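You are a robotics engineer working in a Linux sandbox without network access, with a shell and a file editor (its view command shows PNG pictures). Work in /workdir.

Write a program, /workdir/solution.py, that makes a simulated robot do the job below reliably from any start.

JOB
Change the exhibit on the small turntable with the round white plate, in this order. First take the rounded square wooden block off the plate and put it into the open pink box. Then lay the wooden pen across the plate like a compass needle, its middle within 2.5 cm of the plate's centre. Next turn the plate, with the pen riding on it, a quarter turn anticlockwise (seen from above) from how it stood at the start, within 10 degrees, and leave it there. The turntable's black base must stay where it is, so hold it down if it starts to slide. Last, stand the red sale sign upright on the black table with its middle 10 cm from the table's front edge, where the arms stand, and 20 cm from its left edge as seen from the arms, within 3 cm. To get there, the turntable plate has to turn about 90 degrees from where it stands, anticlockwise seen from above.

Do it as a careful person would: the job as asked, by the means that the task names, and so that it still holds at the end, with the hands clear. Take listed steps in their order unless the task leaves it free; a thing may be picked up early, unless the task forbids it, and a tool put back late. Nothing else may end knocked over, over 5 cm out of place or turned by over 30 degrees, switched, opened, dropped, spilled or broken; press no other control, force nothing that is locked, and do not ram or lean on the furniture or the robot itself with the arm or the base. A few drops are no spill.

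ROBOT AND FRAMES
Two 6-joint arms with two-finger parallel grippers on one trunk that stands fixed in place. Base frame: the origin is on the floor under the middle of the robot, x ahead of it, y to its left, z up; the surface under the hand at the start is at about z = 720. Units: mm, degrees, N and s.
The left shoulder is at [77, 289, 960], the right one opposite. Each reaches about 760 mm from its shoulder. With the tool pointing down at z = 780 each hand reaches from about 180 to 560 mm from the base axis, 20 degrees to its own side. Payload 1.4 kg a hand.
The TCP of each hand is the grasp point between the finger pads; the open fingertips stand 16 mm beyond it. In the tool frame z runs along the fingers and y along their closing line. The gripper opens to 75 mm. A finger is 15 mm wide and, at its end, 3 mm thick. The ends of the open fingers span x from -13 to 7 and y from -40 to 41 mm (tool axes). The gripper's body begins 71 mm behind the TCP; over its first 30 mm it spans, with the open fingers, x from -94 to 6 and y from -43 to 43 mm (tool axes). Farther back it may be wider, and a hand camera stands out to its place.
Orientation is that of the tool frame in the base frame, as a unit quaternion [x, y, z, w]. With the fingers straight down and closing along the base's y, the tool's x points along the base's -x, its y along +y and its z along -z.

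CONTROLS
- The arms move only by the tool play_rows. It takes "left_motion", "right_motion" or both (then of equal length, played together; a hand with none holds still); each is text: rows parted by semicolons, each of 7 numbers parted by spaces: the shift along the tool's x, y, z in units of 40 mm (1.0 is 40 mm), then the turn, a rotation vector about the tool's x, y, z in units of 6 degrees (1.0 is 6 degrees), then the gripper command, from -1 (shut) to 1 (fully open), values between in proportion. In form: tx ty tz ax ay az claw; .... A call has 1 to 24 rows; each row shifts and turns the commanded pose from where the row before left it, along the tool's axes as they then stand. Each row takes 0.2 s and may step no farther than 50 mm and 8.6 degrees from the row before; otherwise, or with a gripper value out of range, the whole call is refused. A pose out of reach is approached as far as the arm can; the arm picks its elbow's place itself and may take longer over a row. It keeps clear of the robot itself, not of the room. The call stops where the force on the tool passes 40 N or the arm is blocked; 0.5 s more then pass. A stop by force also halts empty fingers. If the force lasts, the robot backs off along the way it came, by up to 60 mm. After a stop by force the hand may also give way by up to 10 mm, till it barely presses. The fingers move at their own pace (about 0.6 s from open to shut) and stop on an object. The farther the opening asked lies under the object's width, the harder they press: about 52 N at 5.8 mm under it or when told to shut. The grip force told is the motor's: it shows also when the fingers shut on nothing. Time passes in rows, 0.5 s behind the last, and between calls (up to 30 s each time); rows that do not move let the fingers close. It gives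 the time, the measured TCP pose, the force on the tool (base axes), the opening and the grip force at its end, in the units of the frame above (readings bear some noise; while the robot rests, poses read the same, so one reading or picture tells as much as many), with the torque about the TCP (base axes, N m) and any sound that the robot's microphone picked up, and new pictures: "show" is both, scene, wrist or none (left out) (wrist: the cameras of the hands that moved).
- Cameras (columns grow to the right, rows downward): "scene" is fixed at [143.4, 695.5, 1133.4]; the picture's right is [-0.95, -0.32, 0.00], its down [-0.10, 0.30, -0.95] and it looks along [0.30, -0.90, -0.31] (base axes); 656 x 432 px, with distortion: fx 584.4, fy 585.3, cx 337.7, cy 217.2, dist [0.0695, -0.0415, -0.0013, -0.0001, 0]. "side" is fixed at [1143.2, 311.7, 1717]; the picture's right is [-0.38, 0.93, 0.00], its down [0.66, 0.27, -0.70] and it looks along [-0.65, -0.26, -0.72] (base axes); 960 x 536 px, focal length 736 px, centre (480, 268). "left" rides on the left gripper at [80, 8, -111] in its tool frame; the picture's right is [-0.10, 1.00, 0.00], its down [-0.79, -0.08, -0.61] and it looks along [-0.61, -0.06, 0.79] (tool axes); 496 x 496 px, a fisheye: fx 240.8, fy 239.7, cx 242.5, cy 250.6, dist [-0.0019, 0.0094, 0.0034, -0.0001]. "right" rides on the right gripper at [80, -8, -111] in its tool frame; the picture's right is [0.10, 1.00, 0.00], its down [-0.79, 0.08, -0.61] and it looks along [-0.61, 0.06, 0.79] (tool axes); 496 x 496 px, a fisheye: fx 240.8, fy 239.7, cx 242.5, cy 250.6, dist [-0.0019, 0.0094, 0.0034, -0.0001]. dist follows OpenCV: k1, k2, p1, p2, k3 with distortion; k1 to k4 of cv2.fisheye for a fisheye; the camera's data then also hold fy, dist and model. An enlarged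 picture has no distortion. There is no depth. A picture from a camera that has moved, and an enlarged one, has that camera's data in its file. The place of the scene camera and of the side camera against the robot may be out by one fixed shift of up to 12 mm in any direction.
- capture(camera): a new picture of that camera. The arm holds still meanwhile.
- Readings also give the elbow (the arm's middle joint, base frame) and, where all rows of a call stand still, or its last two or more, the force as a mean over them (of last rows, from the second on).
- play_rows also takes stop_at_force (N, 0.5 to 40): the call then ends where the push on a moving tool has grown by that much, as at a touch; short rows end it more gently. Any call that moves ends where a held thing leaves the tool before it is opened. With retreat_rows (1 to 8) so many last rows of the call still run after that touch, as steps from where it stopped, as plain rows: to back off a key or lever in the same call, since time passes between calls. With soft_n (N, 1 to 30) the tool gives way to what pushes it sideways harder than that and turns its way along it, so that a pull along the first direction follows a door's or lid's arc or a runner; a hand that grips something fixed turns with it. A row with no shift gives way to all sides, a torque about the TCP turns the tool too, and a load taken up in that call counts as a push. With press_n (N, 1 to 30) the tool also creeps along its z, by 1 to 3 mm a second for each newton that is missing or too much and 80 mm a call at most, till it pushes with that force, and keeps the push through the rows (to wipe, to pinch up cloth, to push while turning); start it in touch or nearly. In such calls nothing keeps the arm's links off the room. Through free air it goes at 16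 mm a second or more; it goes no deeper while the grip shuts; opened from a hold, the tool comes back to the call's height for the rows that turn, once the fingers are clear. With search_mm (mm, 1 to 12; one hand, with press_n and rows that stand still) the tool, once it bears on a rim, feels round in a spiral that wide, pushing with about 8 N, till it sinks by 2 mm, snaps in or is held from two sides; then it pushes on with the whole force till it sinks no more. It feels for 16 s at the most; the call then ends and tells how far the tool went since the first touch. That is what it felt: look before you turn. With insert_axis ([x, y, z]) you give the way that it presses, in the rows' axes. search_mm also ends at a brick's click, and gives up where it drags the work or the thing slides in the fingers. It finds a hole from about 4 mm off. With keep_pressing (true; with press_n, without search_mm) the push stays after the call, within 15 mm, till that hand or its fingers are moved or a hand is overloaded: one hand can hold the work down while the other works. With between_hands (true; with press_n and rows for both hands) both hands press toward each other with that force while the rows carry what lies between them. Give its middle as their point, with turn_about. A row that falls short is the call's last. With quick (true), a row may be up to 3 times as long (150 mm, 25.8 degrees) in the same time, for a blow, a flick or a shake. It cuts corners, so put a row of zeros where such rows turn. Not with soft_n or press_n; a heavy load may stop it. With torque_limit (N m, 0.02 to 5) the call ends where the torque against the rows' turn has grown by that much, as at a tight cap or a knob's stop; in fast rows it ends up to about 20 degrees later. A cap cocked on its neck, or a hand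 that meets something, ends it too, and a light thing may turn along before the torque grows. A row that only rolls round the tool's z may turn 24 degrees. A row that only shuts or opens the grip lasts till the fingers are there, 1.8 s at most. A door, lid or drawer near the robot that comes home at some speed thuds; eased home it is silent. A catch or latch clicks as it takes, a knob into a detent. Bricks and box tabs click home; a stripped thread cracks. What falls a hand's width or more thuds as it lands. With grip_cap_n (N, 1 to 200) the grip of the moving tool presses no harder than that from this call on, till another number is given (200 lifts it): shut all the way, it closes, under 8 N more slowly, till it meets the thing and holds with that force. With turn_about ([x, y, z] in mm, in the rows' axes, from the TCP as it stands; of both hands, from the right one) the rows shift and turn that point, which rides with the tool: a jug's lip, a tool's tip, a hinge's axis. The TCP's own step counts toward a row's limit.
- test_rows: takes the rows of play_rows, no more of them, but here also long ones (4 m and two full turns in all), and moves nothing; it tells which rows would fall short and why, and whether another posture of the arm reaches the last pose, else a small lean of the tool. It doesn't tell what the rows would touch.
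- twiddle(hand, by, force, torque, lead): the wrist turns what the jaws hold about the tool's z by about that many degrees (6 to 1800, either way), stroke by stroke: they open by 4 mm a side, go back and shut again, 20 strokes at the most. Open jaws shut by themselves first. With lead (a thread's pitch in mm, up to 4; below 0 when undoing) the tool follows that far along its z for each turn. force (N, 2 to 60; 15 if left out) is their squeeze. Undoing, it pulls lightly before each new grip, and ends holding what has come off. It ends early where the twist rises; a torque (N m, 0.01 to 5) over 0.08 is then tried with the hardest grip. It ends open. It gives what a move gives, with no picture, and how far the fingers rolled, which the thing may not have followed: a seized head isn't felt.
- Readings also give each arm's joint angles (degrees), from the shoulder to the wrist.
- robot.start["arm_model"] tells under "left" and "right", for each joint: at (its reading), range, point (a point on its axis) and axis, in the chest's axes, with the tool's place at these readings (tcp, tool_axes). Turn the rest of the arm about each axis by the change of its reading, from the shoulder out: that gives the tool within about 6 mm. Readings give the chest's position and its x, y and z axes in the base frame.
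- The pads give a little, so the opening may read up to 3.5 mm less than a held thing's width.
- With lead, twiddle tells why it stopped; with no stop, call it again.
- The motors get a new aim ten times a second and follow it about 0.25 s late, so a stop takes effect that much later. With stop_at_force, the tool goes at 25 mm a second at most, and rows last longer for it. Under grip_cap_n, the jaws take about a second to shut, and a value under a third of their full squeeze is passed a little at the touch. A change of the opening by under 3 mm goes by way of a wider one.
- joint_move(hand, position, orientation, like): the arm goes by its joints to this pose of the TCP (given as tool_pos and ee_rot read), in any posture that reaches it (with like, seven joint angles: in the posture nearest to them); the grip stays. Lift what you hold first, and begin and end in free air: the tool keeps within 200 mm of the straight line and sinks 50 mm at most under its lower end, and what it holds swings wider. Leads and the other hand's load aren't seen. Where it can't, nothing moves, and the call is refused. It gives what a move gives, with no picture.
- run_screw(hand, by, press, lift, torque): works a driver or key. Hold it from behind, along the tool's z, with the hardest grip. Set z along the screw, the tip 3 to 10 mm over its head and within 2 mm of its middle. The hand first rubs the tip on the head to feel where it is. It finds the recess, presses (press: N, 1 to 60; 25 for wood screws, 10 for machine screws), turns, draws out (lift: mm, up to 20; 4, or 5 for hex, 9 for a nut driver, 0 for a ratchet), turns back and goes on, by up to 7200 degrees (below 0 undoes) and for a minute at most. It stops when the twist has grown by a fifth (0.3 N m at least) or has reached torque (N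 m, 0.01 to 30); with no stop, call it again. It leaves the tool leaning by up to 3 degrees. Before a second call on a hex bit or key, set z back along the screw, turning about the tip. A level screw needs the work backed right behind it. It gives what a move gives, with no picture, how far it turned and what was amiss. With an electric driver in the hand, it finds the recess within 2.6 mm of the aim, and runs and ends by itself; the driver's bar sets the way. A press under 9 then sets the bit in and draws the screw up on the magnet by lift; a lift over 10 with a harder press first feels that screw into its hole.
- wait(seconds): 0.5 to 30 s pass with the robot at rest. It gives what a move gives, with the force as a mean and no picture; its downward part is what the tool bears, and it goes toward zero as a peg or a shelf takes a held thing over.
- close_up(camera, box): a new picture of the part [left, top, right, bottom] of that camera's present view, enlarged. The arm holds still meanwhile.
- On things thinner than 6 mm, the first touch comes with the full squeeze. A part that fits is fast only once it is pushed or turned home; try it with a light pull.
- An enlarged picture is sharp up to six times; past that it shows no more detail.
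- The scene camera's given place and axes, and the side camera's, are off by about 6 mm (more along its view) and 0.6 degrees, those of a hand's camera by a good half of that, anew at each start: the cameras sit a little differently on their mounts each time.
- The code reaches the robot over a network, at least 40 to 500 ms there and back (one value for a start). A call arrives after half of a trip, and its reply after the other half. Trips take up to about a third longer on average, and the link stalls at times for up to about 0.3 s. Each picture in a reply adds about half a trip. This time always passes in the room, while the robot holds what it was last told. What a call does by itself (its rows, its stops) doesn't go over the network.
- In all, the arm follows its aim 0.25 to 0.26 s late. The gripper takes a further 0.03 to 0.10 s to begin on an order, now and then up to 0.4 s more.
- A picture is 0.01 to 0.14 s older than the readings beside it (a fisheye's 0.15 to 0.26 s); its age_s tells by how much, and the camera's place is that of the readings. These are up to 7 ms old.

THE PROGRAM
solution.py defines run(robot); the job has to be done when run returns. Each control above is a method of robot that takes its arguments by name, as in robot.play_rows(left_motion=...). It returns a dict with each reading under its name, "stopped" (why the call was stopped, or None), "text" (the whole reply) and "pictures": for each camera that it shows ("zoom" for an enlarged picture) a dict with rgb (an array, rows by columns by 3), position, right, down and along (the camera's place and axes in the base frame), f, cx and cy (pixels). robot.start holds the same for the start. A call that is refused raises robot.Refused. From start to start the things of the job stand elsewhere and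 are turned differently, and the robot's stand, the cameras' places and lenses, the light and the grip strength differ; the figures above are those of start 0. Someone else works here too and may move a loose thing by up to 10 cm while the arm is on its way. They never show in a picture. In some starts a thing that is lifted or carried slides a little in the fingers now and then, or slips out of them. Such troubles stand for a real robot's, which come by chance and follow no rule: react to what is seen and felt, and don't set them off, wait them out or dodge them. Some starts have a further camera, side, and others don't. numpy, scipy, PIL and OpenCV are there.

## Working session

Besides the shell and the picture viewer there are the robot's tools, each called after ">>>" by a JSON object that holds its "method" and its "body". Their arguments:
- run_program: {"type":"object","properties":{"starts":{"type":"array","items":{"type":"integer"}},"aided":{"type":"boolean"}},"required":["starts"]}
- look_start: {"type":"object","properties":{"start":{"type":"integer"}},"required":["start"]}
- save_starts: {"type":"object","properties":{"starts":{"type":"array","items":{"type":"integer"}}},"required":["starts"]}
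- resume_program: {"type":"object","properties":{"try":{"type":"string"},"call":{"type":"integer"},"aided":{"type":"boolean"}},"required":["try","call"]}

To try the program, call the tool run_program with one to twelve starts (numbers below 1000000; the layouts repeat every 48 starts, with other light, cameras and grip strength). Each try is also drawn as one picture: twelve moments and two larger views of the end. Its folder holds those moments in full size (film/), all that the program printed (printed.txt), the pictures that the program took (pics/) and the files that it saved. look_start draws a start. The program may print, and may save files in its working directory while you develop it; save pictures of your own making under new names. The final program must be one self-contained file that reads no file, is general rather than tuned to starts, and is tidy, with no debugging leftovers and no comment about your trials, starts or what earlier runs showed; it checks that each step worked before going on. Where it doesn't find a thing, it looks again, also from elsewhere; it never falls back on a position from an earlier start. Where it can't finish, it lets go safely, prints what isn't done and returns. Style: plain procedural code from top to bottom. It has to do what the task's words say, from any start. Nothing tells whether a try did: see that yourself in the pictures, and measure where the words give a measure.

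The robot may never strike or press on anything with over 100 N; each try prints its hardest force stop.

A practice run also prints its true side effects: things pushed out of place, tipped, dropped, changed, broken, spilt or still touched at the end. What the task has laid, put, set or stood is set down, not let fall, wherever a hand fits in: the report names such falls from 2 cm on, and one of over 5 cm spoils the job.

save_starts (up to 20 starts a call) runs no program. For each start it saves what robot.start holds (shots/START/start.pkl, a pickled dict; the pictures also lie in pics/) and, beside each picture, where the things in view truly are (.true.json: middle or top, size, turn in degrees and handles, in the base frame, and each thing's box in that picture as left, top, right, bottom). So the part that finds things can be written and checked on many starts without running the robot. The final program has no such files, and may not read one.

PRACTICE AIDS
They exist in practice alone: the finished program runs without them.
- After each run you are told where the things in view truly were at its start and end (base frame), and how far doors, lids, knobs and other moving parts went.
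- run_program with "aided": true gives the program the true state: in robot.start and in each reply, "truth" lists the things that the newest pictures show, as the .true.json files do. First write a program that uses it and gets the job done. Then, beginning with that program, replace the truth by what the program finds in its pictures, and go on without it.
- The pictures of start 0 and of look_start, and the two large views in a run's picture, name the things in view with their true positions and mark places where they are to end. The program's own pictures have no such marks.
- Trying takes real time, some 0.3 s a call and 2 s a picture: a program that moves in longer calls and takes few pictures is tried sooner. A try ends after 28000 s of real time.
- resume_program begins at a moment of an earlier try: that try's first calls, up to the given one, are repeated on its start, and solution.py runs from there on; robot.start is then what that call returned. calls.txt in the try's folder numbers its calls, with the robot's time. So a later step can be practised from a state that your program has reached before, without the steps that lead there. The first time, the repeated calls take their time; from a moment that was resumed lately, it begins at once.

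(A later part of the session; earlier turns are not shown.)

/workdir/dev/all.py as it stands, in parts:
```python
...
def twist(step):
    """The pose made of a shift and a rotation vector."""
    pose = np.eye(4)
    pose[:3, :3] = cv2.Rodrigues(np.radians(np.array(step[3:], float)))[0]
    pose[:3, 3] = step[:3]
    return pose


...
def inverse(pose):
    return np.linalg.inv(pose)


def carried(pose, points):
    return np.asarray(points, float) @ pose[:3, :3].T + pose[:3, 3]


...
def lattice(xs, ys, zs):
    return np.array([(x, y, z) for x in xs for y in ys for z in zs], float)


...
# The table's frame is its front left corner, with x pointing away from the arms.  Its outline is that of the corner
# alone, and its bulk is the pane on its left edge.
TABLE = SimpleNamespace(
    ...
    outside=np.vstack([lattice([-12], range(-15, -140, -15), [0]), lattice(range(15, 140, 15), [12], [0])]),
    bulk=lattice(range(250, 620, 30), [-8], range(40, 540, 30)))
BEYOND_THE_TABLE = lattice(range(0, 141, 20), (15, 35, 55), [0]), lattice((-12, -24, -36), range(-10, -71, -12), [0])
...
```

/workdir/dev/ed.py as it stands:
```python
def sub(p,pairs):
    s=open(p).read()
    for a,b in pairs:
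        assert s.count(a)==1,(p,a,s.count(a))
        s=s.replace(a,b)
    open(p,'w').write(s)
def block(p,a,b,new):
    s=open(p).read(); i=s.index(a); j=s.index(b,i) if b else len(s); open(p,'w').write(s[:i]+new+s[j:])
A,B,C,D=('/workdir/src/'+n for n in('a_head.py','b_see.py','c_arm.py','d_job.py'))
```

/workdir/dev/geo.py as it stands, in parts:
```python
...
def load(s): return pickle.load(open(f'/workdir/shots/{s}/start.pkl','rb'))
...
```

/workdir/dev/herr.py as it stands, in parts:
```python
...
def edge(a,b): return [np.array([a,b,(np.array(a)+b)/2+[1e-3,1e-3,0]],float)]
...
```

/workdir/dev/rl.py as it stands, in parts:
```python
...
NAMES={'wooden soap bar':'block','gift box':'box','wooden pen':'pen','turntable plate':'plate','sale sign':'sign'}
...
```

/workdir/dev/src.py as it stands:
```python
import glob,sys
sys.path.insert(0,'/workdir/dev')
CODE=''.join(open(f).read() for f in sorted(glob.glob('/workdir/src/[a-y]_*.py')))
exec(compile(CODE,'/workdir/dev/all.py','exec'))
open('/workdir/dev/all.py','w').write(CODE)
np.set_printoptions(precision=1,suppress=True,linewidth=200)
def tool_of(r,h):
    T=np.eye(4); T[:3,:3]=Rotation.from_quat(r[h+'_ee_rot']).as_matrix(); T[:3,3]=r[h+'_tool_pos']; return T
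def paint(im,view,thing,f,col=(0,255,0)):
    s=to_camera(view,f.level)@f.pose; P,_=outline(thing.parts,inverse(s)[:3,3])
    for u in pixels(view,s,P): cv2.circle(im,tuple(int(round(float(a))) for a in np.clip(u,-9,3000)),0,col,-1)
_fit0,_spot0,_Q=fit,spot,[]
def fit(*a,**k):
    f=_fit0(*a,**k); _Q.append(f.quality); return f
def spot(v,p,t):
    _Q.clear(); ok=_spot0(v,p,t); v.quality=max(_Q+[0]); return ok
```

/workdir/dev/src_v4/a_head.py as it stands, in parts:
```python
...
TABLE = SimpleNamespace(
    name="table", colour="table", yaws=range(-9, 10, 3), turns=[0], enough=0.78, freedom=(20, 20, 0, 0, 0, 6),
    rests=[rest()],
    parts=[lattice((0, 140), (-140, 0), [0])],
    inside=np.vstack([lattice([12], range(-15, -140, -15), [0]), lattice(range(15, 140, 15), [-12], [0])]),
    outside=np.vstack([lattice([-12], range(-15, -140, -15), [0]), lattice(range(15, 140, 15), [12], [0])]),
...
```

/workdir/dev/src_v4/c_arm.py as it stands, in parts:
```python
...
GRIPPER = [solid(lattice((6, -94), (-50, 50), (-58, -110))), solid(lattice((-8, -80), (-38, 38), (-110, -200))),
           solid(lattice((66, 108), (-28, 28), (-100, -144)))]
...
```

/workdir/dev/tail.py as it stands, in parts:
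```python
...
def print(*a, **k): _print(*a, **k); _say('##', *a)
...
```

View /workdir/dev/o.png

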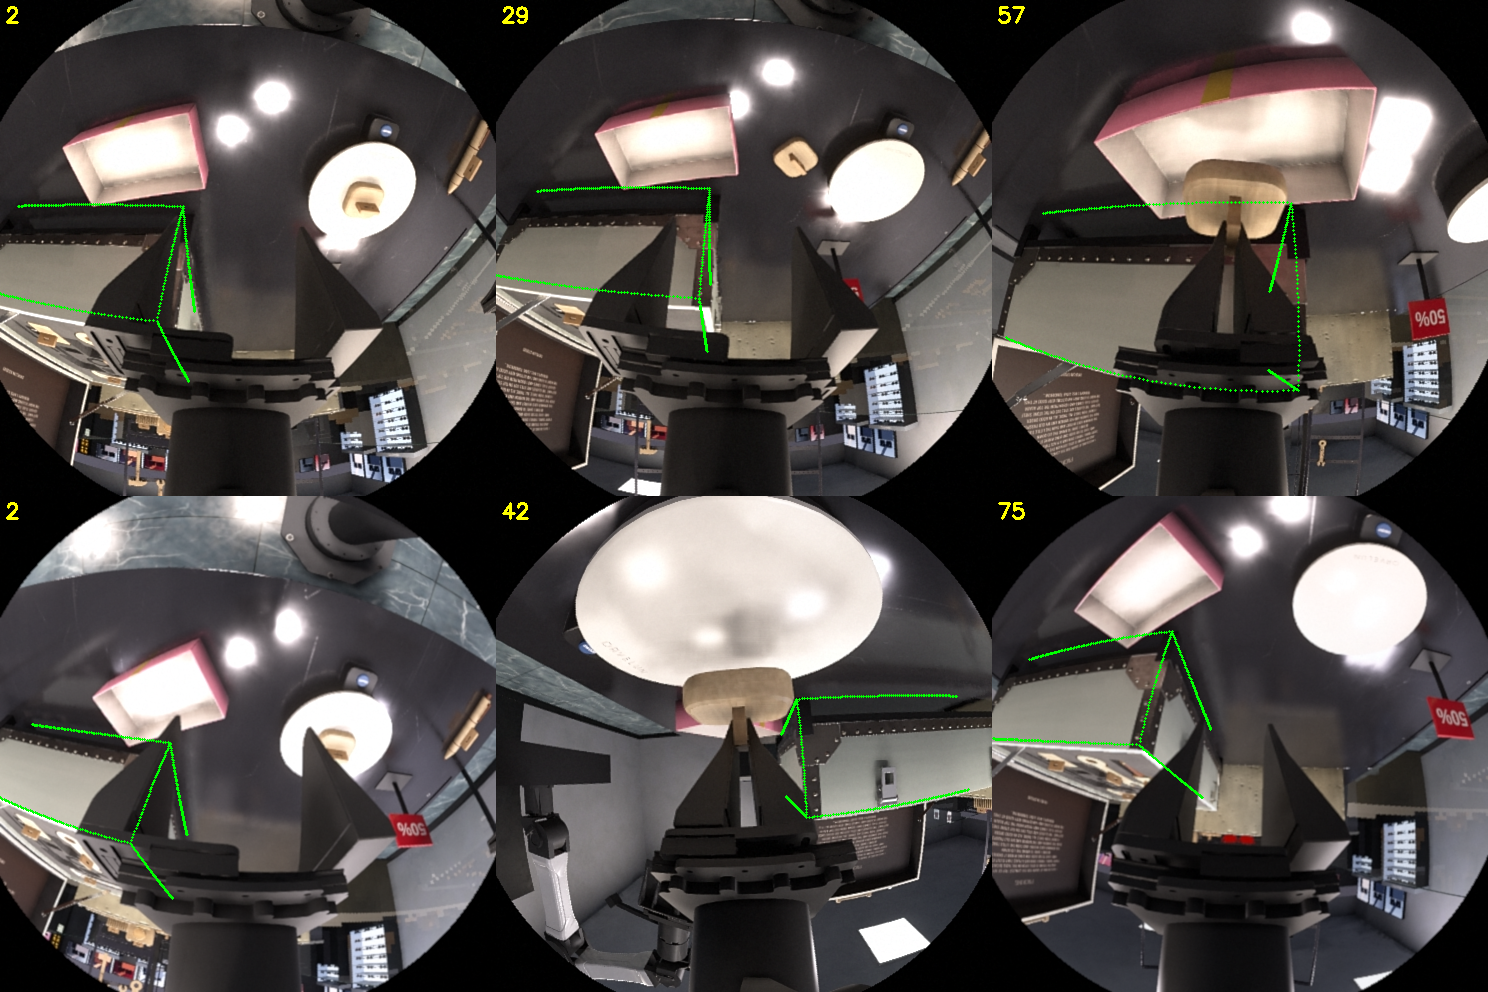

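```bash
cd /workdir && python3 - <<'EOF'
exec(open('/workdir/dev/ed.py').read())
sub(A,[('''alone, and its bulk is the pane on its left edge.''','''alone, and its bulk is the pane on its left edge and the near corner of the display case.'''),
('''    bulk=lattice(range(250, 620, 30), [-8], range(40, 540, 30)))''','''    bulk=np.vstack([lattice(range(250, 620, 30), [-8], range(40, 540, 30)),
                    lattice([312], range(-700, -980, -25), range(25, 226, 25)),
                    lattice(range(337, 540, 25), [-700], range(25, 226, 25))]))''')])
EOF
cat > dev/t_clear.py <<'EOF'
exec(open('/workdir/dev/rl.py').read().split("if __name__")[0])
res=[]
for d in sorted(sum((glob.glob('/workdir/runs/'+p+'_*') for p in sys.argv[1:]),[])):
    st,L=pickle.load(open(d+'/log.pkl','rb')); last=st
    pc=np.array([t for t in st['truth'] if t['name']=='turntable plate'][0]['centre'][:2])
    B=TABLE.bulk; cloud=B[B[:,1]<-100]+np.r_[pc+[-220,420],720]; best=(999,0)
    for n,(name,kw,r) in enumerate(L,1):
        if name=='play_rows':
            h='left' if 'left_motion' in kw else 'right'; p=tool_of(last,h)
            rows=[np.array(x.split(),float) for x in kw[h+'_motion'].split(';')]
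            for x in rows if not r['stopped'] else []:
                p=p@twist(np.r_[x[:3]*40,x[3:6]*6])
                if p[1,3]<pc[1]-60:
                    c=min((carried(inverse(p),cloud)@f[:,:3].T+f[:,3]).max(axis=1).min() for f in GRIPPER); best=min(best,(round(c),n))
        if 'left_tool_pos' in r: last=r
    res.append((best,d[14:]))
print(sorted(res)[:14])
EOF
python3 dev/t_clear.py 018 019 020 021 022 023
```

```text
[((-24, 56), '023_start131'), ((9, 130), '023_start126'), ((12, 39), '019_start86'), ((25, 27), '022_start115'), ((30, 22), '019_start87'), ((31, 76), '023_start128'), ((33, 34), '020_start92'), ((40, 24), '019_start84'), ((40, 24), '023_start132'), ((40, 25), '018_start72'), ((40, 33), '021_start107'), ((42, 22), '019_start88'), ((42, 22), '021_start110'), ((42, 24), '019_start83')]
```

```bash
cd /workdir && cat > dev/t_slide.py <<'EOF'
exec(open('/workdir/dev/rl.py').read().split("if __name__")[0])
cnt={}
for d in sorted(sum((glob.glob('/workdir/runs/'+p+'_*') for p in sys.argv[1:]),[])):
    if not os.path.exists(d+'/log.pkl'): continue
    st,L=pickle.load(open(d+'/log.pkl','rb')); prev=None; t0=0
    for n,(name,kw,r) in enumerate(L,1):
        if name!='play_rows': continue
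        h='left' if 'left_motion' in kw else 'right'; T=tool_of(r,h); shut=float(kw[h+'_motion'].split()[-1])<-0.99
        tr={NAMES[t['name']]:t for t in r.get('truth',[]) if NAMES.get(t['name']) in('block','pen','sign') and 'centre' in t}
        if not shut: prev=None; continue
        if prev is None:
            if r[h+'_finger_gap']<3: continue
            nm=min(tr,key=lambda k:np.linalg.norm(np.array(tr[k]['centre'][:2])-T[:2,3])); t0=r['clock']; z0=T[2,3]; cnt[nm]=cnt.get(nm,0)+1
        else: nm=prev[0]
        if nm not in tr: continue
        dz=tr[nm]['centre'][2]-T[2,3]; cur=(nm,dz,tr[nm]['tilt'],r['clock'],T)
        if prev and (dz-prev[1]<-7 or tr[nm]['tilt']-prev[2]>5 or r[h+'_finger_gap']<3):
            print(d[14:],n,nm,'dz %.0f'%(dz-prev[1]),'tilt',prev[2],tr[nm]['tilt'],'gap',r[h+'_finger_gap'],'t %.1f-%.1f'%(prev[3]-t0,r['clock']-t0),'lift %.0f'%(T[2,3]-z0),'F',r[h+'_gripper_force'])
        prev=cur if r[h+'_finger_gap']>=3 else None
print(cnt)
EOF
sed -i '1i import os' dev/t_slide.py; python3 dev/t_slide.py 013 014 015 016 017 018 019 020 021 022 | cut -c1-110
```

```text
013_start10 22 block dz -9 tilt 0 19 gap 6.0 t 2.8-9.2 lift 40 F 58.0
013_start12 103 sign dz -14 tilt 1 2 gap 5.7 t 0.0-1.4 lift 19 F 60.0
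013_start5 51 pen dz -7 tilt 0 4 gap 5.9 t 1.7-7.1 lift 72 F 55.1
014_start16 132 sign dz -16 tilt 0 1 gap 5.7 t 0.0-1.5 lift 19 F 52.6
014_start18 103 sign dz -28 tilt 3 0 gap 5.6 t 1.5-2.7 lift 30 F 52.2
014_start21 41 pen dz -39 tilt 0 0 gap 0.0 t 0.0-2.3 lift 39 F 34.0
014_start21 54 pen dz -33 tilt 1 8 gap 0.0 t 0.0-1.8 lift 36 F 38.7
014_start22 102 sign dz 2 tilt 2 14 gap 5.5 t 2.9-6.3 lift 9 F 50.4
014_start23 43 pen dz -68 tilt 0 103 gap 0.0 t 2.8-5.3 lift 57 F 41.8
014_start24 101 sign dz -8 tilt 2 3 gap 5.6 t 12.7-15.6 lift 12 F 55.0
015_start30 125 sign dz -27 tilt 2 1 gap 5.6 t 2.4-5.2 lift 30 F 46.5
015_start30 156 sign dz -20 tilt 0 1 gap 5.6 t 0.0-1.4 lift 21 F 54.8
015_start30 179 sign dz -22 tilt 0 1 gap 5.6 t 0.0-1.4 lift 22 F 55.2
015_start38 25 block dz 11 tilt 0 7 gap 6.1 t 2.7-8.7 lift 42 F 53.5
016_start0 23 block dz -79 tilt 0 0 gap 0.0 t 3.0-7.0 lift 37 F 40.6
016_start26 37 block dz -3 tilt 0 12 gap 5.9 t 2.6-7.2 lift 36 F 59.9
016_start26 199 sign dz -28 tilt 3 0 gap 5.6 t 1.4-2.6 lift 29 F 60.3
016_start39 19 block dz -18 tilt 0 4 gap 5.6 t 0.0-1.7 lift 33 F 52.9
016_start40 44 pen dz -8 tilt 0 4 gap 6.1 t 2.8-7.2 lift 75 F 50.3
016_start43 58 pen dz -15 tilt 0 6 gap 5.7 t 2.8-6.9 lift 74 F 57.3
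016_start47 48 pen dz -9 tilt 1 2 gap 5.9 t 2.8-7.6 lift 71 F 54.4
016_start47 99 sign dz -25 tilt 2 0 gap 5.5 t 1.4-2.6 lift 28 F 54.2
017_start61 104 sign dz -28 tilt 1 4 gap 5.6 t 3.6-7.1 lift 25 F 54.1
017_start67 96 sign dz -24 tilt 0 2 gap 5.6 t 2.9-6.1 lift 26 F 58.0
018_start61 99 sign dz -9 tilt 1 4 gap 5.6 t 0.0-1.8 lift 11 F 54.1
018_start65 96 sign dz 1 tilt 1 8 gap 5.5 t 3.0-6.7 lift 4 F 57.9
018_start70 102 sign dz -22 tilt 2 6 gap 5.8 t 3.0-6.8 lift 28 F 50.4
018_start77 46 pen dz -12 tilt 0 3 gap 5.9 t 1.8-6.9 lift 75 F 54.3
019_start86 24 block dz -33 tilt 4 0 gap 0.0 t 2.7-6.3 lift 36 F 39.3
020_start100 46 pen dz -16 tilt 0 11 gap 5.9 t 0.0-1.8 lift 38 F 58.6
020_start100 47 pen dz -25 tilt 11 1 gap 0.0 t 1.8-2.7 lift 41 F 44.1
020_start91 110 sign dz -22 tilt 1 4 gap 5.4 t 2.6-5.6 lift 26 F 57.2
021_start101 101 sign dz -28 tilt 0 2 gap 5.6 t 2.7-5.6 lift 30 F 54.3
021_start101 105 sign dz -14 tilt 3 2 gap 5.1 t 9.5-10.5 lift 43 F 54.8
021_start101 128 sign dz -18 tilt 0 1 gap 5.6 t 0.0-1.5 lift 20 F 55.3
021_start103 24 block dz -15 tilt 1 10 gap 5.7 t 2.0-3.3 lift 35 F 53.3
021_start103 46 pen dz -8 tilt 2 2 gap 5.7 t 3.4-9.2 lift 73 F 53.0
021_start104 104 sign dz -22 tilt 1 1 gap 5.4 t 3.0-6.4 lift 23 F 58.2
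021_start105 22 block dz 6 tilt 0 7 gap 6.2 t 2.8-8.3 lift 37 F 51.2
021_start106 21 block dz -33 tilt 0 0 gap 0.0 t 0.0-1.6 lift 33 F 43.4
021_start109 116 sign dz -23 tilt 2 2 gap 5.6 t 2.6-5.5 lift 24 F 54.0
021_start111 103 sign dz 4 tilt 1 11 gap 5.8 t 7.2-10.9 lift -0 F 57.2
022_start113 20 block dz -21 tilt 0 7 gap 5.6 t 0.0-1.7 lift 32 F 58.4
022_start113 23 block dz -46 tilt 7 0 gap 0.0 t 2.7-6.6 lift 66 F 41.4
022_start113 40 block dz 3 tilt 1 11 gap 5.9 t 2.7-6.9 lift 33 F 57.7
022_start113 113 sign dz -2 tilt 0 7 gap 5.6 t 2.8-6.1 lift 9 F 58.0
022_start118 109 sign dz 2 tilt 2 11 gap 5.6 t 2.7-6.2 lift 13 F 49.7
022_start120 111 sign dz -10 tilt 2 5 gap 5.8 t 12.8-16.1 lift 19 F 54.8
022_start120 133 sign dz -20 tilt 0 1 gap 5.8 t 0.0-1.5 lift 20 F 55.3
022_start122 62 pen dz -10 tilt 1 10 gap 5.7 t 2.8-8.7 lift 73 F 60.1
{'block': 122, 'pen': 121, 'sign': 159}
```

```bash
cd /workdir; ls; ls dev; wc -l src/*; cat dev/build.sh
```

```text
dev
pics
runs
shots
solution.py
src
start0
all.py
build.sh
build_drop.sh
chk.pkl
dims.py
ed.py
exp2.py
exp3.py
exp4.py
exp5.py
fit0.py
fp.pkl
fr.py
geo.pkl
geo.py
herr.py
kin.py
lib0.py
lib1.py
m_left.png
m_right.png
m_scene.png
m_side.png
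mont.py
moves.py
o.png
ov.py
pc.py
reach.py
red.pkl
red2.pkl
res.py
rl.py
score.py
src.py
src_v1
src_v2
src_v3
src_v4
summ.py
t1.py
t_anchor.py
t_case.py
t_chk.py
t_clear.py
t_fp.py
t_geo.py
t_let.py
t_plan.py
t_red.py
t_rel.py
t_see.py
t_slide.py
t_tab.py
t_tabc.py
t_x.py
tail.py
tail_drop.py
tile.py
tr.sh
  206 src/a_head.py
  292 src/b_see.py
  211 src/c_arm.py
  467 src/d_job.py
 1176 total
#!/bin/sh
cd /workdir; cat src/[a-y]_*.py > solution.py
[ "$1" = dev ] && cat dev/tail.py >> solution.py
python -m py_compile solution.py && rm -rf __pycache__; wc -l solution.py
```

```bash
cd /workdir; cat src/a_head.py; cat src/b_see.py
```

```text
"""Change the exhibit on the turntable.

The block goes into the box, the pen onto the plate, the plate is turned a quarter turn and the sign is stood at its
place.  Everything is found with the hand cameras: the known outline of a thing is fitted to the picture, and the same
fit tells how far the hand truly leans and sags, which its readings don't.  Units are mm and degrees; a pose is a
4 x 4 matrix.
"""
from contextlib import suppress
from itertools import product
from types import SimpleNamespace

import cv2
import numpy as np
from scipy.ndimage import gaussian_filter, gaussian_filter1d, grey_closing, grey_dilation, map_coordinates
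from scipy.spatial import ConvexHull
from scipy.spatial.transform import Rotation

TABLE_Z = 720.0
PLATE_Z = 762.0
PLATE_RADIUS = 95.5
BOX_FLOOR_Z = 724.0
UP = np.array([0.0, 0.0, 1.0])


class Setback(Exception):
    """Something went otherwise than planned."""


# ---------------------------------------------------------------- poses

def frame(place=(0, 0, 0), yaw=0.0, pitch=0.0, roll=0.0):
    pose = np.eye(4)
    pose[:3, :3] = Rotation.from_euler("ZYX", [yaw, pitch, roll], degrees=True).as_matrix()
    pose[:3, 3] = place
    return pose


def twist(step):
    """The pose made of a shift and a rotation vector."""
    pose = np.eye(4)
    pose[:3, :3] = cv2.Rodrigues(np.radians(np.array(step[3:], float)))[0]
    pose[:3, 3] = step[:3]
    return pose


def untwist(pose):
    return np.r_[pose[:3, 3], Rotation.from_matrix(pose[:3, :3]).as_rotvec(degrees=True)]


def nudged(pose, step):
    """The pose shifted along, and turned in its place about, the base's axes."""
    moved = twist(step) @ pose
    moved[:3, 3] = pose[:3, 3] + step[:3]
    return moved


def shifted(pose, shift):
    return nudged(pose, np.r_[shift, 0, 0, 0])


def levelled(pose, level):
    """The pose with its height, roll and pitch changed."""
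    return nudged(pose, np.r_[0, 0, level, 0])


def inverse(pose):
    return np.linalg.inv(pose)


def carried(pose, points):
    return np.asarray(points, float) @ pose[:3, :3].T + pose[:3, 3]


def unit(vectors):
    return vectors / (np.linalg.norm(vectors, axis=-1, keepdims=True) + 1e-9)


def heading(vector):
    return np.degrees(np.arctan2(vector[1], vector[0]))


def toward(angle):
    return np.array([np.cos(np.radians(angle)), np.sin(np.radians(angle)), 0.0])


def wrapped(angle, period=360.0):
    return (angle + period / 2) % period - period / 2


def yaw_of(pose):
    return heading(pose[:3, 0])


def tilt_of(pose):
    return np.degrees(np.arccos(np.clip(pose[2, 2], -1, 1)))


def apart(one, other):
    """The distance between two poses, seen from above."""
    return np.linalg.norm(one[:2, 3] - other[:2, 3])


def distance_between(one, other):
    """The distance between two poses, where a degree counts as two mm."""
    step = untwist(inverse(one) @ other)
    return np.linalg.norm(np.r_[step[:3], 2 * step[3:]])


# ---------------------------------------------------------------- shapes

def circle(radius, count=48):
    return radius * np.array([toward(a)[:2] for a in np.arange(count) * 360 / count])


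def rounded(length, width, radius):
    return np.vstack([circle(radius, 24) + [i * (length / 2 - radius), j * (width / 2 - radius)]
                      for i in (-1, 1) for j in (-1, 1)])


def at_height(points, z):
    return np.c_[points, np.full(len(points), float(z))]


def lattice(xs, ys, zs):
    return np.array([(x, y, z) for x in xs for y in ys for z in zs], float)


def round_bar(sections):
    return np.vstack([np.c_[np.full(16, x), circle(radius, 16) + [0, 10.5]] for x, radius in sections])


def rim(length, width):
    xs, ys = np.linspace(-length / 2, length / 2, 15), np.linspace(-width / 2, width / 2, 9)
    return np.vstack([lattice(xs, ys[[0, -1]], [0]), lattice(xs[[0, -1]], ys, [0])])[:, :2]


def rest(pose=np.eye(4), grip=None, width=None):
    """A way that a thing can lie: its pose over its footprint, the point in the footprint's frame where the fingers
    take it, and its width there."""
    return SimpleNamespace(pose=pose, grip=grip, width=width)


def rest_of(thing, pose):
    return max(thing.rests, key=lambda one: one.pose[2, :3] @ pose[2, :3])


def footprint(thing, pose):
    return pose @ inverse(rest_of(thing, pose).pose)


# A thing's frame has its origin in the middle of its foot and x along its length.  "parts" are convex and make up the
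# outline in the pictures; "inside" and "outside" are points that show its colour and points that don't; "bulk" is what
# the arms keep away from; "turns" are the ways round that look much alike; "enough" is the quality that a fit needs.
PLATE = SimpleNamespace(
    name="plate", colour="pale", yaws=[0], turns=[0], enough=0.72, freedom=(20, 20, 0, 0, 0, 0), rests=[rest()],
    parts=[at_height(circle(PLATE_RADIUS), 0)],
    inside=at_height(np.vstack([circle(84, 24), circle(60, 12)]), 0), outside=at_height(circle(108, 32), 0),
    bulk=np.vstack([at_height(circle(PLATE_RADIUS), 0), at_height(circle(PLATE_RADIUS), -30),
                    at_height(np.vstack([circle(65, 24), circle(30, 12)]), 0),
                    lattice((-125, -108), (-20, 0, 20), [-14])]))
BOX = SimpleNamespace(
    name="box", colour="pale", yaws=range(0, 180, 10), turns=[0], enough=0.7, freedom=(20, 20, 0, 0, 0, 12),
    rests=[rest()],
    parts=[lattice((-95.2, 95.2), (-55.2, 55.2), [52])],
    inside=lattice((-80, -40, 0, 40, 80), (-41, 0, 41), [52]),
    outside=np.vstack([lattice((-80, -40, 0, 40, 80), (-64, 64), [52]), lattice((-104, 104), (-40, 0, 40), [52])]),
    bulk=np.vstack([at_height(rim(188, 108), z) for z in (26, 52)]))
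BLOCK = SimpleNamespace(
    name="block", colour="wood", yaws=range(0, 90, 10), turns=[0, 90], enough=0.65, freedom=(20, 20, 0, 0, 0, 15),
    rests=[rest(grip=(0, 0, 24.5), width=7)],
    parts=[np.vstack([at_height(rounded(62, 62, 17.5), 0), at_height(rounded(62, 62, 17.5), 16),
                      at_height(rounded(58, 58, 15.5), 18)]),
           lattice((-18, 18), (-3.5, 3.5), (18, 39))],
    inside=lattice((-20, 0, 20), (-20, 0, 20), [12]), outside=at_height(circle(50, 16), 12),
    bulk=np.vstack([at_height(circle(35, 16), 0), at_height(circle(35, 16), 18), lattice((-18, 0, 18), [0], [39])]))
PEN = SimpleNamespace(
    name="pen", colour="wood", yaws=range(0, 180, 10), turns=[0, 180], enough=0.7, freedom=(20, 20, 0, 0, 0, 12),
    rests=[rest(grip=(3, 0, 26), width=7)]
    + [rest(frame((0, 5 * side, 10.5), roll=103 * side) @ frame((0, 0, -10.5)), grip=(-33, 4 * side, 2), width=23)
       for side in (1, -1)],
    parts=[round_bar([(-79, 10.5), (60, 10.5), (86, 3)]), round_bar([(-92, 6), (-79, 6)]),
           lattice((-13, 33), (-3.5, 3.5), (19, 41))],
    inside=lattice(range(-70, 71, 14), (-4, 4), [14]),
    outside=np.vstack([lattice(range(-70, 71, 28), (-30, 30), [14]), lattice((-104, -114, 102, 112), (-4, 4), [14])]),
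    bulk=np.vstack([lattice(range(-90, 91, 12), (-9, 9), (0, 19)), lattice((-13, 2, 18, 33), [0], [41])]))
SIGN = SimpleNamespace(
    name="sign", colour="red", yaws=range(0, 180, 10), turns=[0], enough=0.68, freedom=(20, 20, 0, 0, 0, 15),
    rests=[rest(grip=(0, 0, 136), width=6)],
    parts=[lattice((-50, 50), (-3, 3), (95, 170))],
    inside=np.vstack([lattice((-42, -21, 0, 21, 42), [0], (103, 162)), lattice((-44, 44), [0], (122, 142))]),
    outside=np.vstack([lattice((-40, -20, 0, 20, 40), [0], (83, 182)), lattice((-62, 62), [0], (105, 132, 160))]),
    bulk=np.vstack([lattice(np.linspace(-50, 50, 9), [0], np.linspace(95, 170, 6)),
                    lattice([0], [0], range(15, 95, 15)), lattice((-40, 0, 40), (-30, 0, 30), [0])]))
# The table's frame is its front left corner, with x pointing away from the arms.  Its outline is that of the corner
# alone, and its bulk is the pane on its left edge and the near corner of the display case.
TABLE = SimpleNamespace(
    name="table", colour="table", yaws=range(-9, 10, 3), turns=[0], enough=0.78, freedom=(20, 20, 0, 0, 0, 6),
    rests=[rest()],
    parts=[lattice((0, 140), (-140, 0), [0])],
    inside=np.vstack([lattice([12], range(-15, -140, -15), [0]), lattice(range(15, 140, 15), [-12], [0])]),
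    outside=np.vstack([lattice([-12], range(-15, -140, -15), [0]), lattice(range(15, 140, 15), [12], [0])]),
    bulk=np.vstack([lattice(range(250, 620, 30), [-8], range(40, 540, 30)),
                    lattice([312], range(-700, -980, -25), range(25, 226, 25)),
                    lattice(range(337, 540, 25), [-700], range(25, 226, 25))]))
BEYOND_THE_TABLE = lattice(range(0, 141, 20), (15, 35, 55), [0]), lattice((-12, -24, -36), range(-10, -71, -12), [0])
THINGS = (PLATE, BOX, BLOCK, PEN, SIGN, TABLE)


# ---------------------------------------------------------------- pictures

def finger_points(gap, side):
    """The corners of a finger in the tool frame."""
    inner = gap / 2
    return np.array([(6, inner, 16), (-8, inner + 3, 16), (6, inner + 25, -55), (6, inner, -55),
                     (-50, inner + 10, -27), (-94, inner, -45), (-94, inner + 15, -58)]) * [1, side, 1]


def woodiness(red, green, blue):
    warmth = np.minimum((red - blue) / 2, 1.5 * (green - blue) + 8)
    return np.clip(warmth, 0, np.maximum(3 * (red - green) + 20, 0)) / 25


def new_view(picture, tool, gap, level, white=(1, 1, 1)):
    """A picture of a hand's camera.  level is the hand's true height, roll and pitch less those that it reads, and
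    white the camera's colour cast."""
    camera = np.eye(4)
    camera[:3] = np.array([picture[key] for key in ("right", "down", "along", "position")], float).T
    red, green, blue = np.moveaxis(cv2.GaussianBlur(picture["rgb"].astype(np.float32), (0, 0), 0.7), 2, 0)
    lowest, highest = np.minimum(np.minimum(red, green), blue), np.maximum(np.maximum(red, green), blue)
    colours = {
        "pale": np.maximum(2 * lowest - highest, 0) / 150,
        "wood": woodiness(red / white[0], green, blue / white[2]),
        "red": np.maximum(red - np.maximum(green, blue) - np.abs(green - blue + 0.12 * (red - green)) - 4, 0) / 55,
        "deep red": (red - 1.4 * green - 0.2 * blue) / 72,
        "pink": np.minimum(red - green, 3 * (blue - green) + 20) / 30,
        "grey": green / 100,
        "creases": np.hypot(*np.gradient(np.log(green + blue + 40))) * 25,
    }
    view = SimpleNamespace(picture=picture, tool=tool, mount=inverse(tool) @ camera, colours=colours,
                           level=np.array(level, float), doubt=np.diag([5.0, 3.0, 3.0]) ** 2)
    view.free = np.zeros(red.shape, np.uint8)
    view.free[3:-3, 3:-3] = 1
    if picture.get("model") == "fisheye":
        rows, columns = np.indices(red.shape)
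        view.free[np.hypot(columns - picture["cx"], rows - picture["cy"]) > 1.05 * picture["f"]] = 0
    for corners in finger_points(gap, 1), finger_points(gap, -1), lattice((6, -94), (-70, 70), (-58, -100)):
        hide(view, inverse(view.mount), ((corners[:, None] + corners) / 2).reshape(-1, 3))
    colours["floor"] = np.clip((against_table(view, (green - red) / (green + red + 20)) - 0.01) / 0.045, 0, 1)
    colours["no floor"] = 1 - colours["floor"]
    colours["table"] = -0.8 * colours["floor"] - 0.8 * np.clip(against_table(view, np.log(green + 10)), -0.5, 1.3)
    return view


def against_table(view, image):
    """An image less what it mostly shows on the table in front of the robot."""
    spots = pixels(view, to_camera(view), lattice(range(280, 600, 15), range(-300, 300, 15), [TABLE_Z]))
    return image - np.median(np.r_[sampled(image, spots[in_sight(view, spots)]), image.mean()])


def hide(view, seen_as, points):
    """Take the part of the picture that these points span out of account."""
    hull = cv2.convexHull(np.clip(pixels(view, seen_as, points), -5000, 5000).astype(np.int32))
    cv2.fillConvexPoly(view.free, hull, 0)
    cv2.polylines(view.free, [hull], True, 0, int(view.picture["f"] / 16))


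def to_camera(view, level=None):
    return inverse(levelled(view.tool, view.level if level is None else level) @ view.mount)


def pixels(view, seen_as, points):
    """Where points lie in the picture; seen_as takes them into the camera's frame."""
    picture = view.picture
    x, y, z = np.moveaxis(carried(seen_as, points), -1, 0)
    if picture.get("model") == "fisheye":
        off_axis = np.hypot(x, y) + 1e-9
        angle = np.arctan2(off_axis, z)
        scale = angle * np.polyval(np.r_[picture["dist"][::-1], 1], np.minimum(angle, 1.5) ** 2) / off_axis
    else:
        scale = 1 / np.maximum(z, 1e-3)
    return np.stack([picture["f"] * x * scale + picture["cx"],
                     picture.get("fy", picture["f"]) * y * scale + picture["cy"]], axis=-1)


def sampled(image, spots, order=1):
    return map_coordinates(image, [spots[..., 1], spots[..., 0]], order=order, mode="nearest")


def in_sight(view, spots):
    return sampled(view.free, spots, order=0) > 0


def outline(parts, eye):
    """Points round the outline of convex parts as seen from the eye, and the outline's direction at each."""
    along = unit(parts[0].mean(axis=0) - eye)
    side = unit(np.cross(along, (0.31, 0.93, 0.17)))
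    axes = np.array([side, np.cross(along, side)]).T

    def flat(points):
        return (1000 * (points - eye) @ axes / np.maximum((points - eye) @ along, 1)[:, None]).astype(np.float32)

    hulls = [part[cv2.convexHull(flat(part), returnPoints=False)[:, 0]] for part in parts]
    points, directions = [], []
    for hull in hulls:
        edges = np.roll(hull, -1, axis=0) - hull
        lengths = np.linalg.norm(edges, axis=1)
        ends = np.cumsum(lengths)
        marks = np.arange(1.5, ends[-1], max(3.0, ends[-1] / 150))
        edge = np.searchsorted(ends, marks)
        round_it = hull[edge] + edges[edge] * (1 - (ends[edge] - marks) / lengths[edge])[:, None]
        others = [flat(other) for other in hulls if other is not hull]
        bare = [all(cv2.pointPolygonTest(other, (float(u), float(v)), True) < -4 for other in others)
                for u, v in flat(round_it)]
        points.append(round_it[bare])
        directions.append(unit(edges[edge])[bare])
    return np.vstack(points), np.vstack(directions)


def edges_near(view, thing, seen_as, reach):
    """For the outline's points that are in sight: the outward normal in the picture, the nearest place within reach
    where the thing's colour ends, and by how much it drops there."""
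    points, directions = outline(thing.parts, inverse(seen_as)[:3, 3])
    spots = pixels(view, seen_as, points)
    tangents = unit(pixels(view, seen_as, points + directions) - spots)
    normals = np.c_[tangents[:, 1], -tangents[:, 0]]
    real = np.ones(len(points), bool) if thing is not TABLE else np.abs(points[:, :2]).min(axis=1) < 0.1
    usable = real & in_sight(view, spots)
    points, spots, normals = points[usable], spots[usable], normals[usable]
    steps = np.arange(-reach - 3, reach + 3.1, 0.5)
    profiles = sampled(view.colours[thing.colour], spots[:, None] + normals[:, None] * steps[:, None])
    drops = -8 * gaussian_filter1d(profiles, 1.5, axis=1, order=1)
    best = 6 + np.argmax((np.minimum(drops, 0.6 + 0.2 * drops) / (1 + (steps / reach) ** 2))[:, 6:-6], axis=1)
    before, peak, after = (drops[np.arange(len(best)), best + i] for i in (-1, 0, 1))
    offsets = steps[best] + 0.25 * np.clip((before - after) / np.minimum(before - 2 * peak + after, -1e-6), -2, 2)
    return SimpleNamespace(points=points, normals=normals, offsets=offsets, spots=spots + normals * offsets[:, None],
                           drops=peak, share=usable.sum() / max(real.sum(), 1))


def fit(view, thing, pose, freedom, reaches=(14, 10, 7, 5, 3, 3)):
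    """Fit a thing's outline to the picture, together with the hand's level.  freedom is how far the thing may be from
    the pose, along and about its length, its side and the upright."""
    prior = np.zeros((9, 9))
    prior[:6, :6] = np.diag(1 / (np.array(freedom, float) + 1e-3) ** 2)
    prior[6:, 6:] = np.linalg.inv(view.doubt)
    zoom = np.sqrt(view.picture["f"] / 240)

    axes = frame(pose[:3, 3], yaw_of(pose))
    lying = inverse(axes) @ pose

    def seen_as(change):
        return to_camera(view, view.level + change[6:]) @ axes @ twist(change[:6]) @ lying

    change, firmness = np.zeros(9), prior
    for reach in np.round(np.array(reaches) * zoom):
        edges = edges_near(view, thing, seen_as(change), reach)
        clear = edges.drops > 0.2
        if clear.sum() < 8:
            break

        def misses(trial):
            return ((pixels(view, seen_as(trial), edges.points) - edges.spots) * edges.normals).sum(axis=1)[clear]

        miss = misses(change)
        slopes = np.array([misses(change + 0.01 * axis) - miss for axis in np.eye(9)]).T / 0.01
        step = np.zeros(9)
        for tolerance in reach * np.array([1.0, 0.6, 0.4, 0.3]):
            weights = 1 / (1 + ((miss + slopes @ step) / tolerance) ** 2) ** 2 / (2.0 * zoom) ** 2
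            firmness = slopes.T @ (slopes * weights[:, None]) + prior
            step = -np.linalg.solve(firmness, slopes.T @ (weights * miss) + prior @ change)
        change = change + step
    edges = edges_near(view, thing, seen_as(change), np.round(4 * zoom))
    matches = np.clip(edges.drops / 0.3, 0, 1) * np.exp(-(edges.offsets / (2 * zoom)) ** 2)
    shown = min(1, edges.share / (0.9 if thing is TABLE else 0.4))
    quality = matches.sum() / max(len(matches), 20) * shown - 0.005 * change @ prior @ change
    return SimpleNamespace(pose=axes @ twist(change[:6]) @ lying, level=view.level + change[6:],
                           quality=quality * colour_proof(view, thing, seen_as(change), edges),
                           doubt=np.linalg.inv(firmness)[6:, 6:] + np.diag([1.5, 0.3, 0.3]) ** 2)


def colour_proof(view, thing, seen_as, edges):
    """How far the colours that tell a thing from others of its shape show where a fit puts them, from 0 to 1."""
    def share(colour, points):
        return np.mean(sampled(view.colours[colour], pixels(view, seen_as, points)) > 0.5)

    if thing is BOX and len(edges.spots):
        pink = sampled(view.colours["pink"], edges.spots[:, None] + edges.normals[:, None] * np.arange(5)[:, None])
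        return min(1, 2 * np.mean(pink.max(axis=1) > 0.5))
    if thing is SIGN:
        return min(1, 3 * share("deep red", thing.inside))
    if thing is TABLE:
        return np.prod([min(1, 1.6 * share("floor", points)) for points in BEYOND_THE_TABLE])
    return 1.0


def in_the_box(places, spots):
    return (np.abs(carried(inverse(places["box"]), spots)[..., :2]) < (92, 52)).all(axis=-1)


def ground(places, thing, spots):
    """The height at which the thing would stand at these spots."""
    heights = np.full(spots.shape[:-1], PLATE_Z if thing is PLATE else TABLE_Z)
    if thing is BLOCK or thing is PEN:
        if "plate" in places:
            heights[np.linalg.norm(spots[..., :2] - places["plate"][:2, 3], axis=-1) < PLATE_RADIUS] = PLATE_Z
        if "box" in places:
            heights[in_the_box(places, spots)] = BOX_FLOOR_Z
    return heights


def standing(places, thing, pose):
    """The level footprint under a thing."""
    place = footprint(thing, pose)[:3, 3]
    return frame((*place[:2], ground(places, thing, place)), yaw_of(pose))


def likely_poses(view, places, thing, count=3):
    """The upright poses on a coarse grid where the picture looks most like the thing."""
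    image = np.clip(view.colours["no floor" if thing is TABLE else thing.colour], 0, 1)
    seen_as = to_camera(view)
    grid = np.stack(np.meshgrid(np.arange(176.0, 880, 7), np.arange(-640.0, 640, 7), [0.0]), axis=-1)[:, :, 0]
    grid[..., 2] = ground(places, thing, grid)
    spots = pixels(view, seen_as, grid + thing.inside.mean(axis=0))
    coloured = (sampled(image, spots) > 0.4) & in_sight(view, spots)
    grid = grid[cv2.dilate(coloured.astype(np.uint8), np.ones((9, 9), np.uint8)) > 0]
    scores = np.zeros((len(grid), len(thing.yaws)))
    for column, yaw in enumerate(thing.yaws):
        for points, sign in (thing.inside, 1), (thing.outside, -1):
            spots = pixels(view, seen_as, grid[:, None] + carried(frame(yaw=yaw), points))
            free = in_sight(view, spots)
            unseen = 0.25 * (~free).sum(axis=1)
            shown = (sampled(image, spots, order=0) * free).sum(axis=1)
            scores[:, column] += sign * (shown + 0.5 * unseen) / (free.sum(axis=1) + unseen)
    poses = []
    while len(poses) < count and len(grid) and scores.max() > 0.25:
        row, column = np.unravel_index(np.argmax(scores), scores.shape)
        poses.append(frame(grid[row], thing.yaws[column]))
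        scores[np.linalg.norm(grid - grid[row], axis=1) < 30] = 0
    return poses


def tab_showing(view, thing, found):
    """How plainly the edges of a thing's grip tab show where this fit puts them, from 0 to 1."""
    seen_as = to_camera(view, found.level) @ found.pose
    spots = pixels(view, seen_as, outline(thing.parts[-1:], inverse(seen_as)[:3, 3])[0])
    creases = cv2.dilate(view.colours["creases"], np.ones((3, 3), np.uint8))
    return np.mean(np.where(in_sight(view, spots), np.minimum(sampled(creases, spots), 1), 0.5))


def unlikeliness(view, places, thing, pose):
    """What a fit's quality loses where the thing would be seen from too far or too flatly to tell, where it wouldn't
    rest on what is under it, where the plate would have jumped, or where it may be a thing that looks like it."""
    sight = (view.tool @ view.mount)[:3, 3] - carried(pose, thing.inside.mean(axis=0))
    loss = max(0, np.linalg.norm(sight) - 580) / 250
    if thing is not SIGN and unit(sight)[2] < (0.35 if thing is BOX else 0.2):
        loss += 0.4
    if abs(footprint(thing, pose)[2, 3] - standing(places, thing, pose)[2, 3]) > 10:
        loss += 0.15
    if thing is PLATE and "plate" in places:
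        loss += apart(pose, places["plate"]) / 500
    for mistaken, twin, reach in (PEN, "box", 130), (BLOCK, "pen", 70):
        if thing is mistaken and twin in places and apart(pose, places[twin]) < reach:
            loss += 0.25
    return loss


def spot(view, places, thing):
    """Whether the view shows the thing.  If it does, the thing's place and the hand's level are brought up to date."""
    def fits(poses):
        fitted = [fit(view, thing, pose @ frame(yaw=turn) @ lie.pose, thing.freedom)
                  for pose in poses for turn in thing.turns for lie in thing.rests]
        for one in fitted:
            one.quality -= unlikeliness(view, places, thing, one.pose)
        return fitted

    found = fits([standing(places, thing, places[thing.name])] if thing.name in places else [])
    if not any(one.quality > 0.85 for one in found):
        found += fits(likely_poses(view, places, thing))
    if found and max(one.quality for one in found) < 0.95:
        first = standing(places, thing, max(found, key=lambda one: one.quality).pose)
        shifts = (-12, 0, 12) if thing is PEN or thing is SIGN else [0]
        found += fits([first @ frame((shift, 0, 0)) for shift in shifts])
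    found = [one for one in found if one.quality > thing.enough]
    if not found:
        return False
    if len(thing.turns) > 1:
        for one in found:
            one.quality += 0.5 * tab_showing(view, thing, one)
    best = max(found, key=lambda one: one.quality)
    places[thing.name], view.level, view.doubt = best.pose, best.level, best.doubt
    return True


def colour_cast(view, places):
    """The colour of the white plate in the picture, against its green."""
    spots = pixels(view, to_camera(view) @ places["plate"], PLATE.inside)
    columns, rows = spots[in_sight(view, spots)].astype(int).T
    colour = np.median(view.picture["rgb"][rows, columns], axis=0)
    return np.clip(colour / colour[1], 0.85, 1.15)
```

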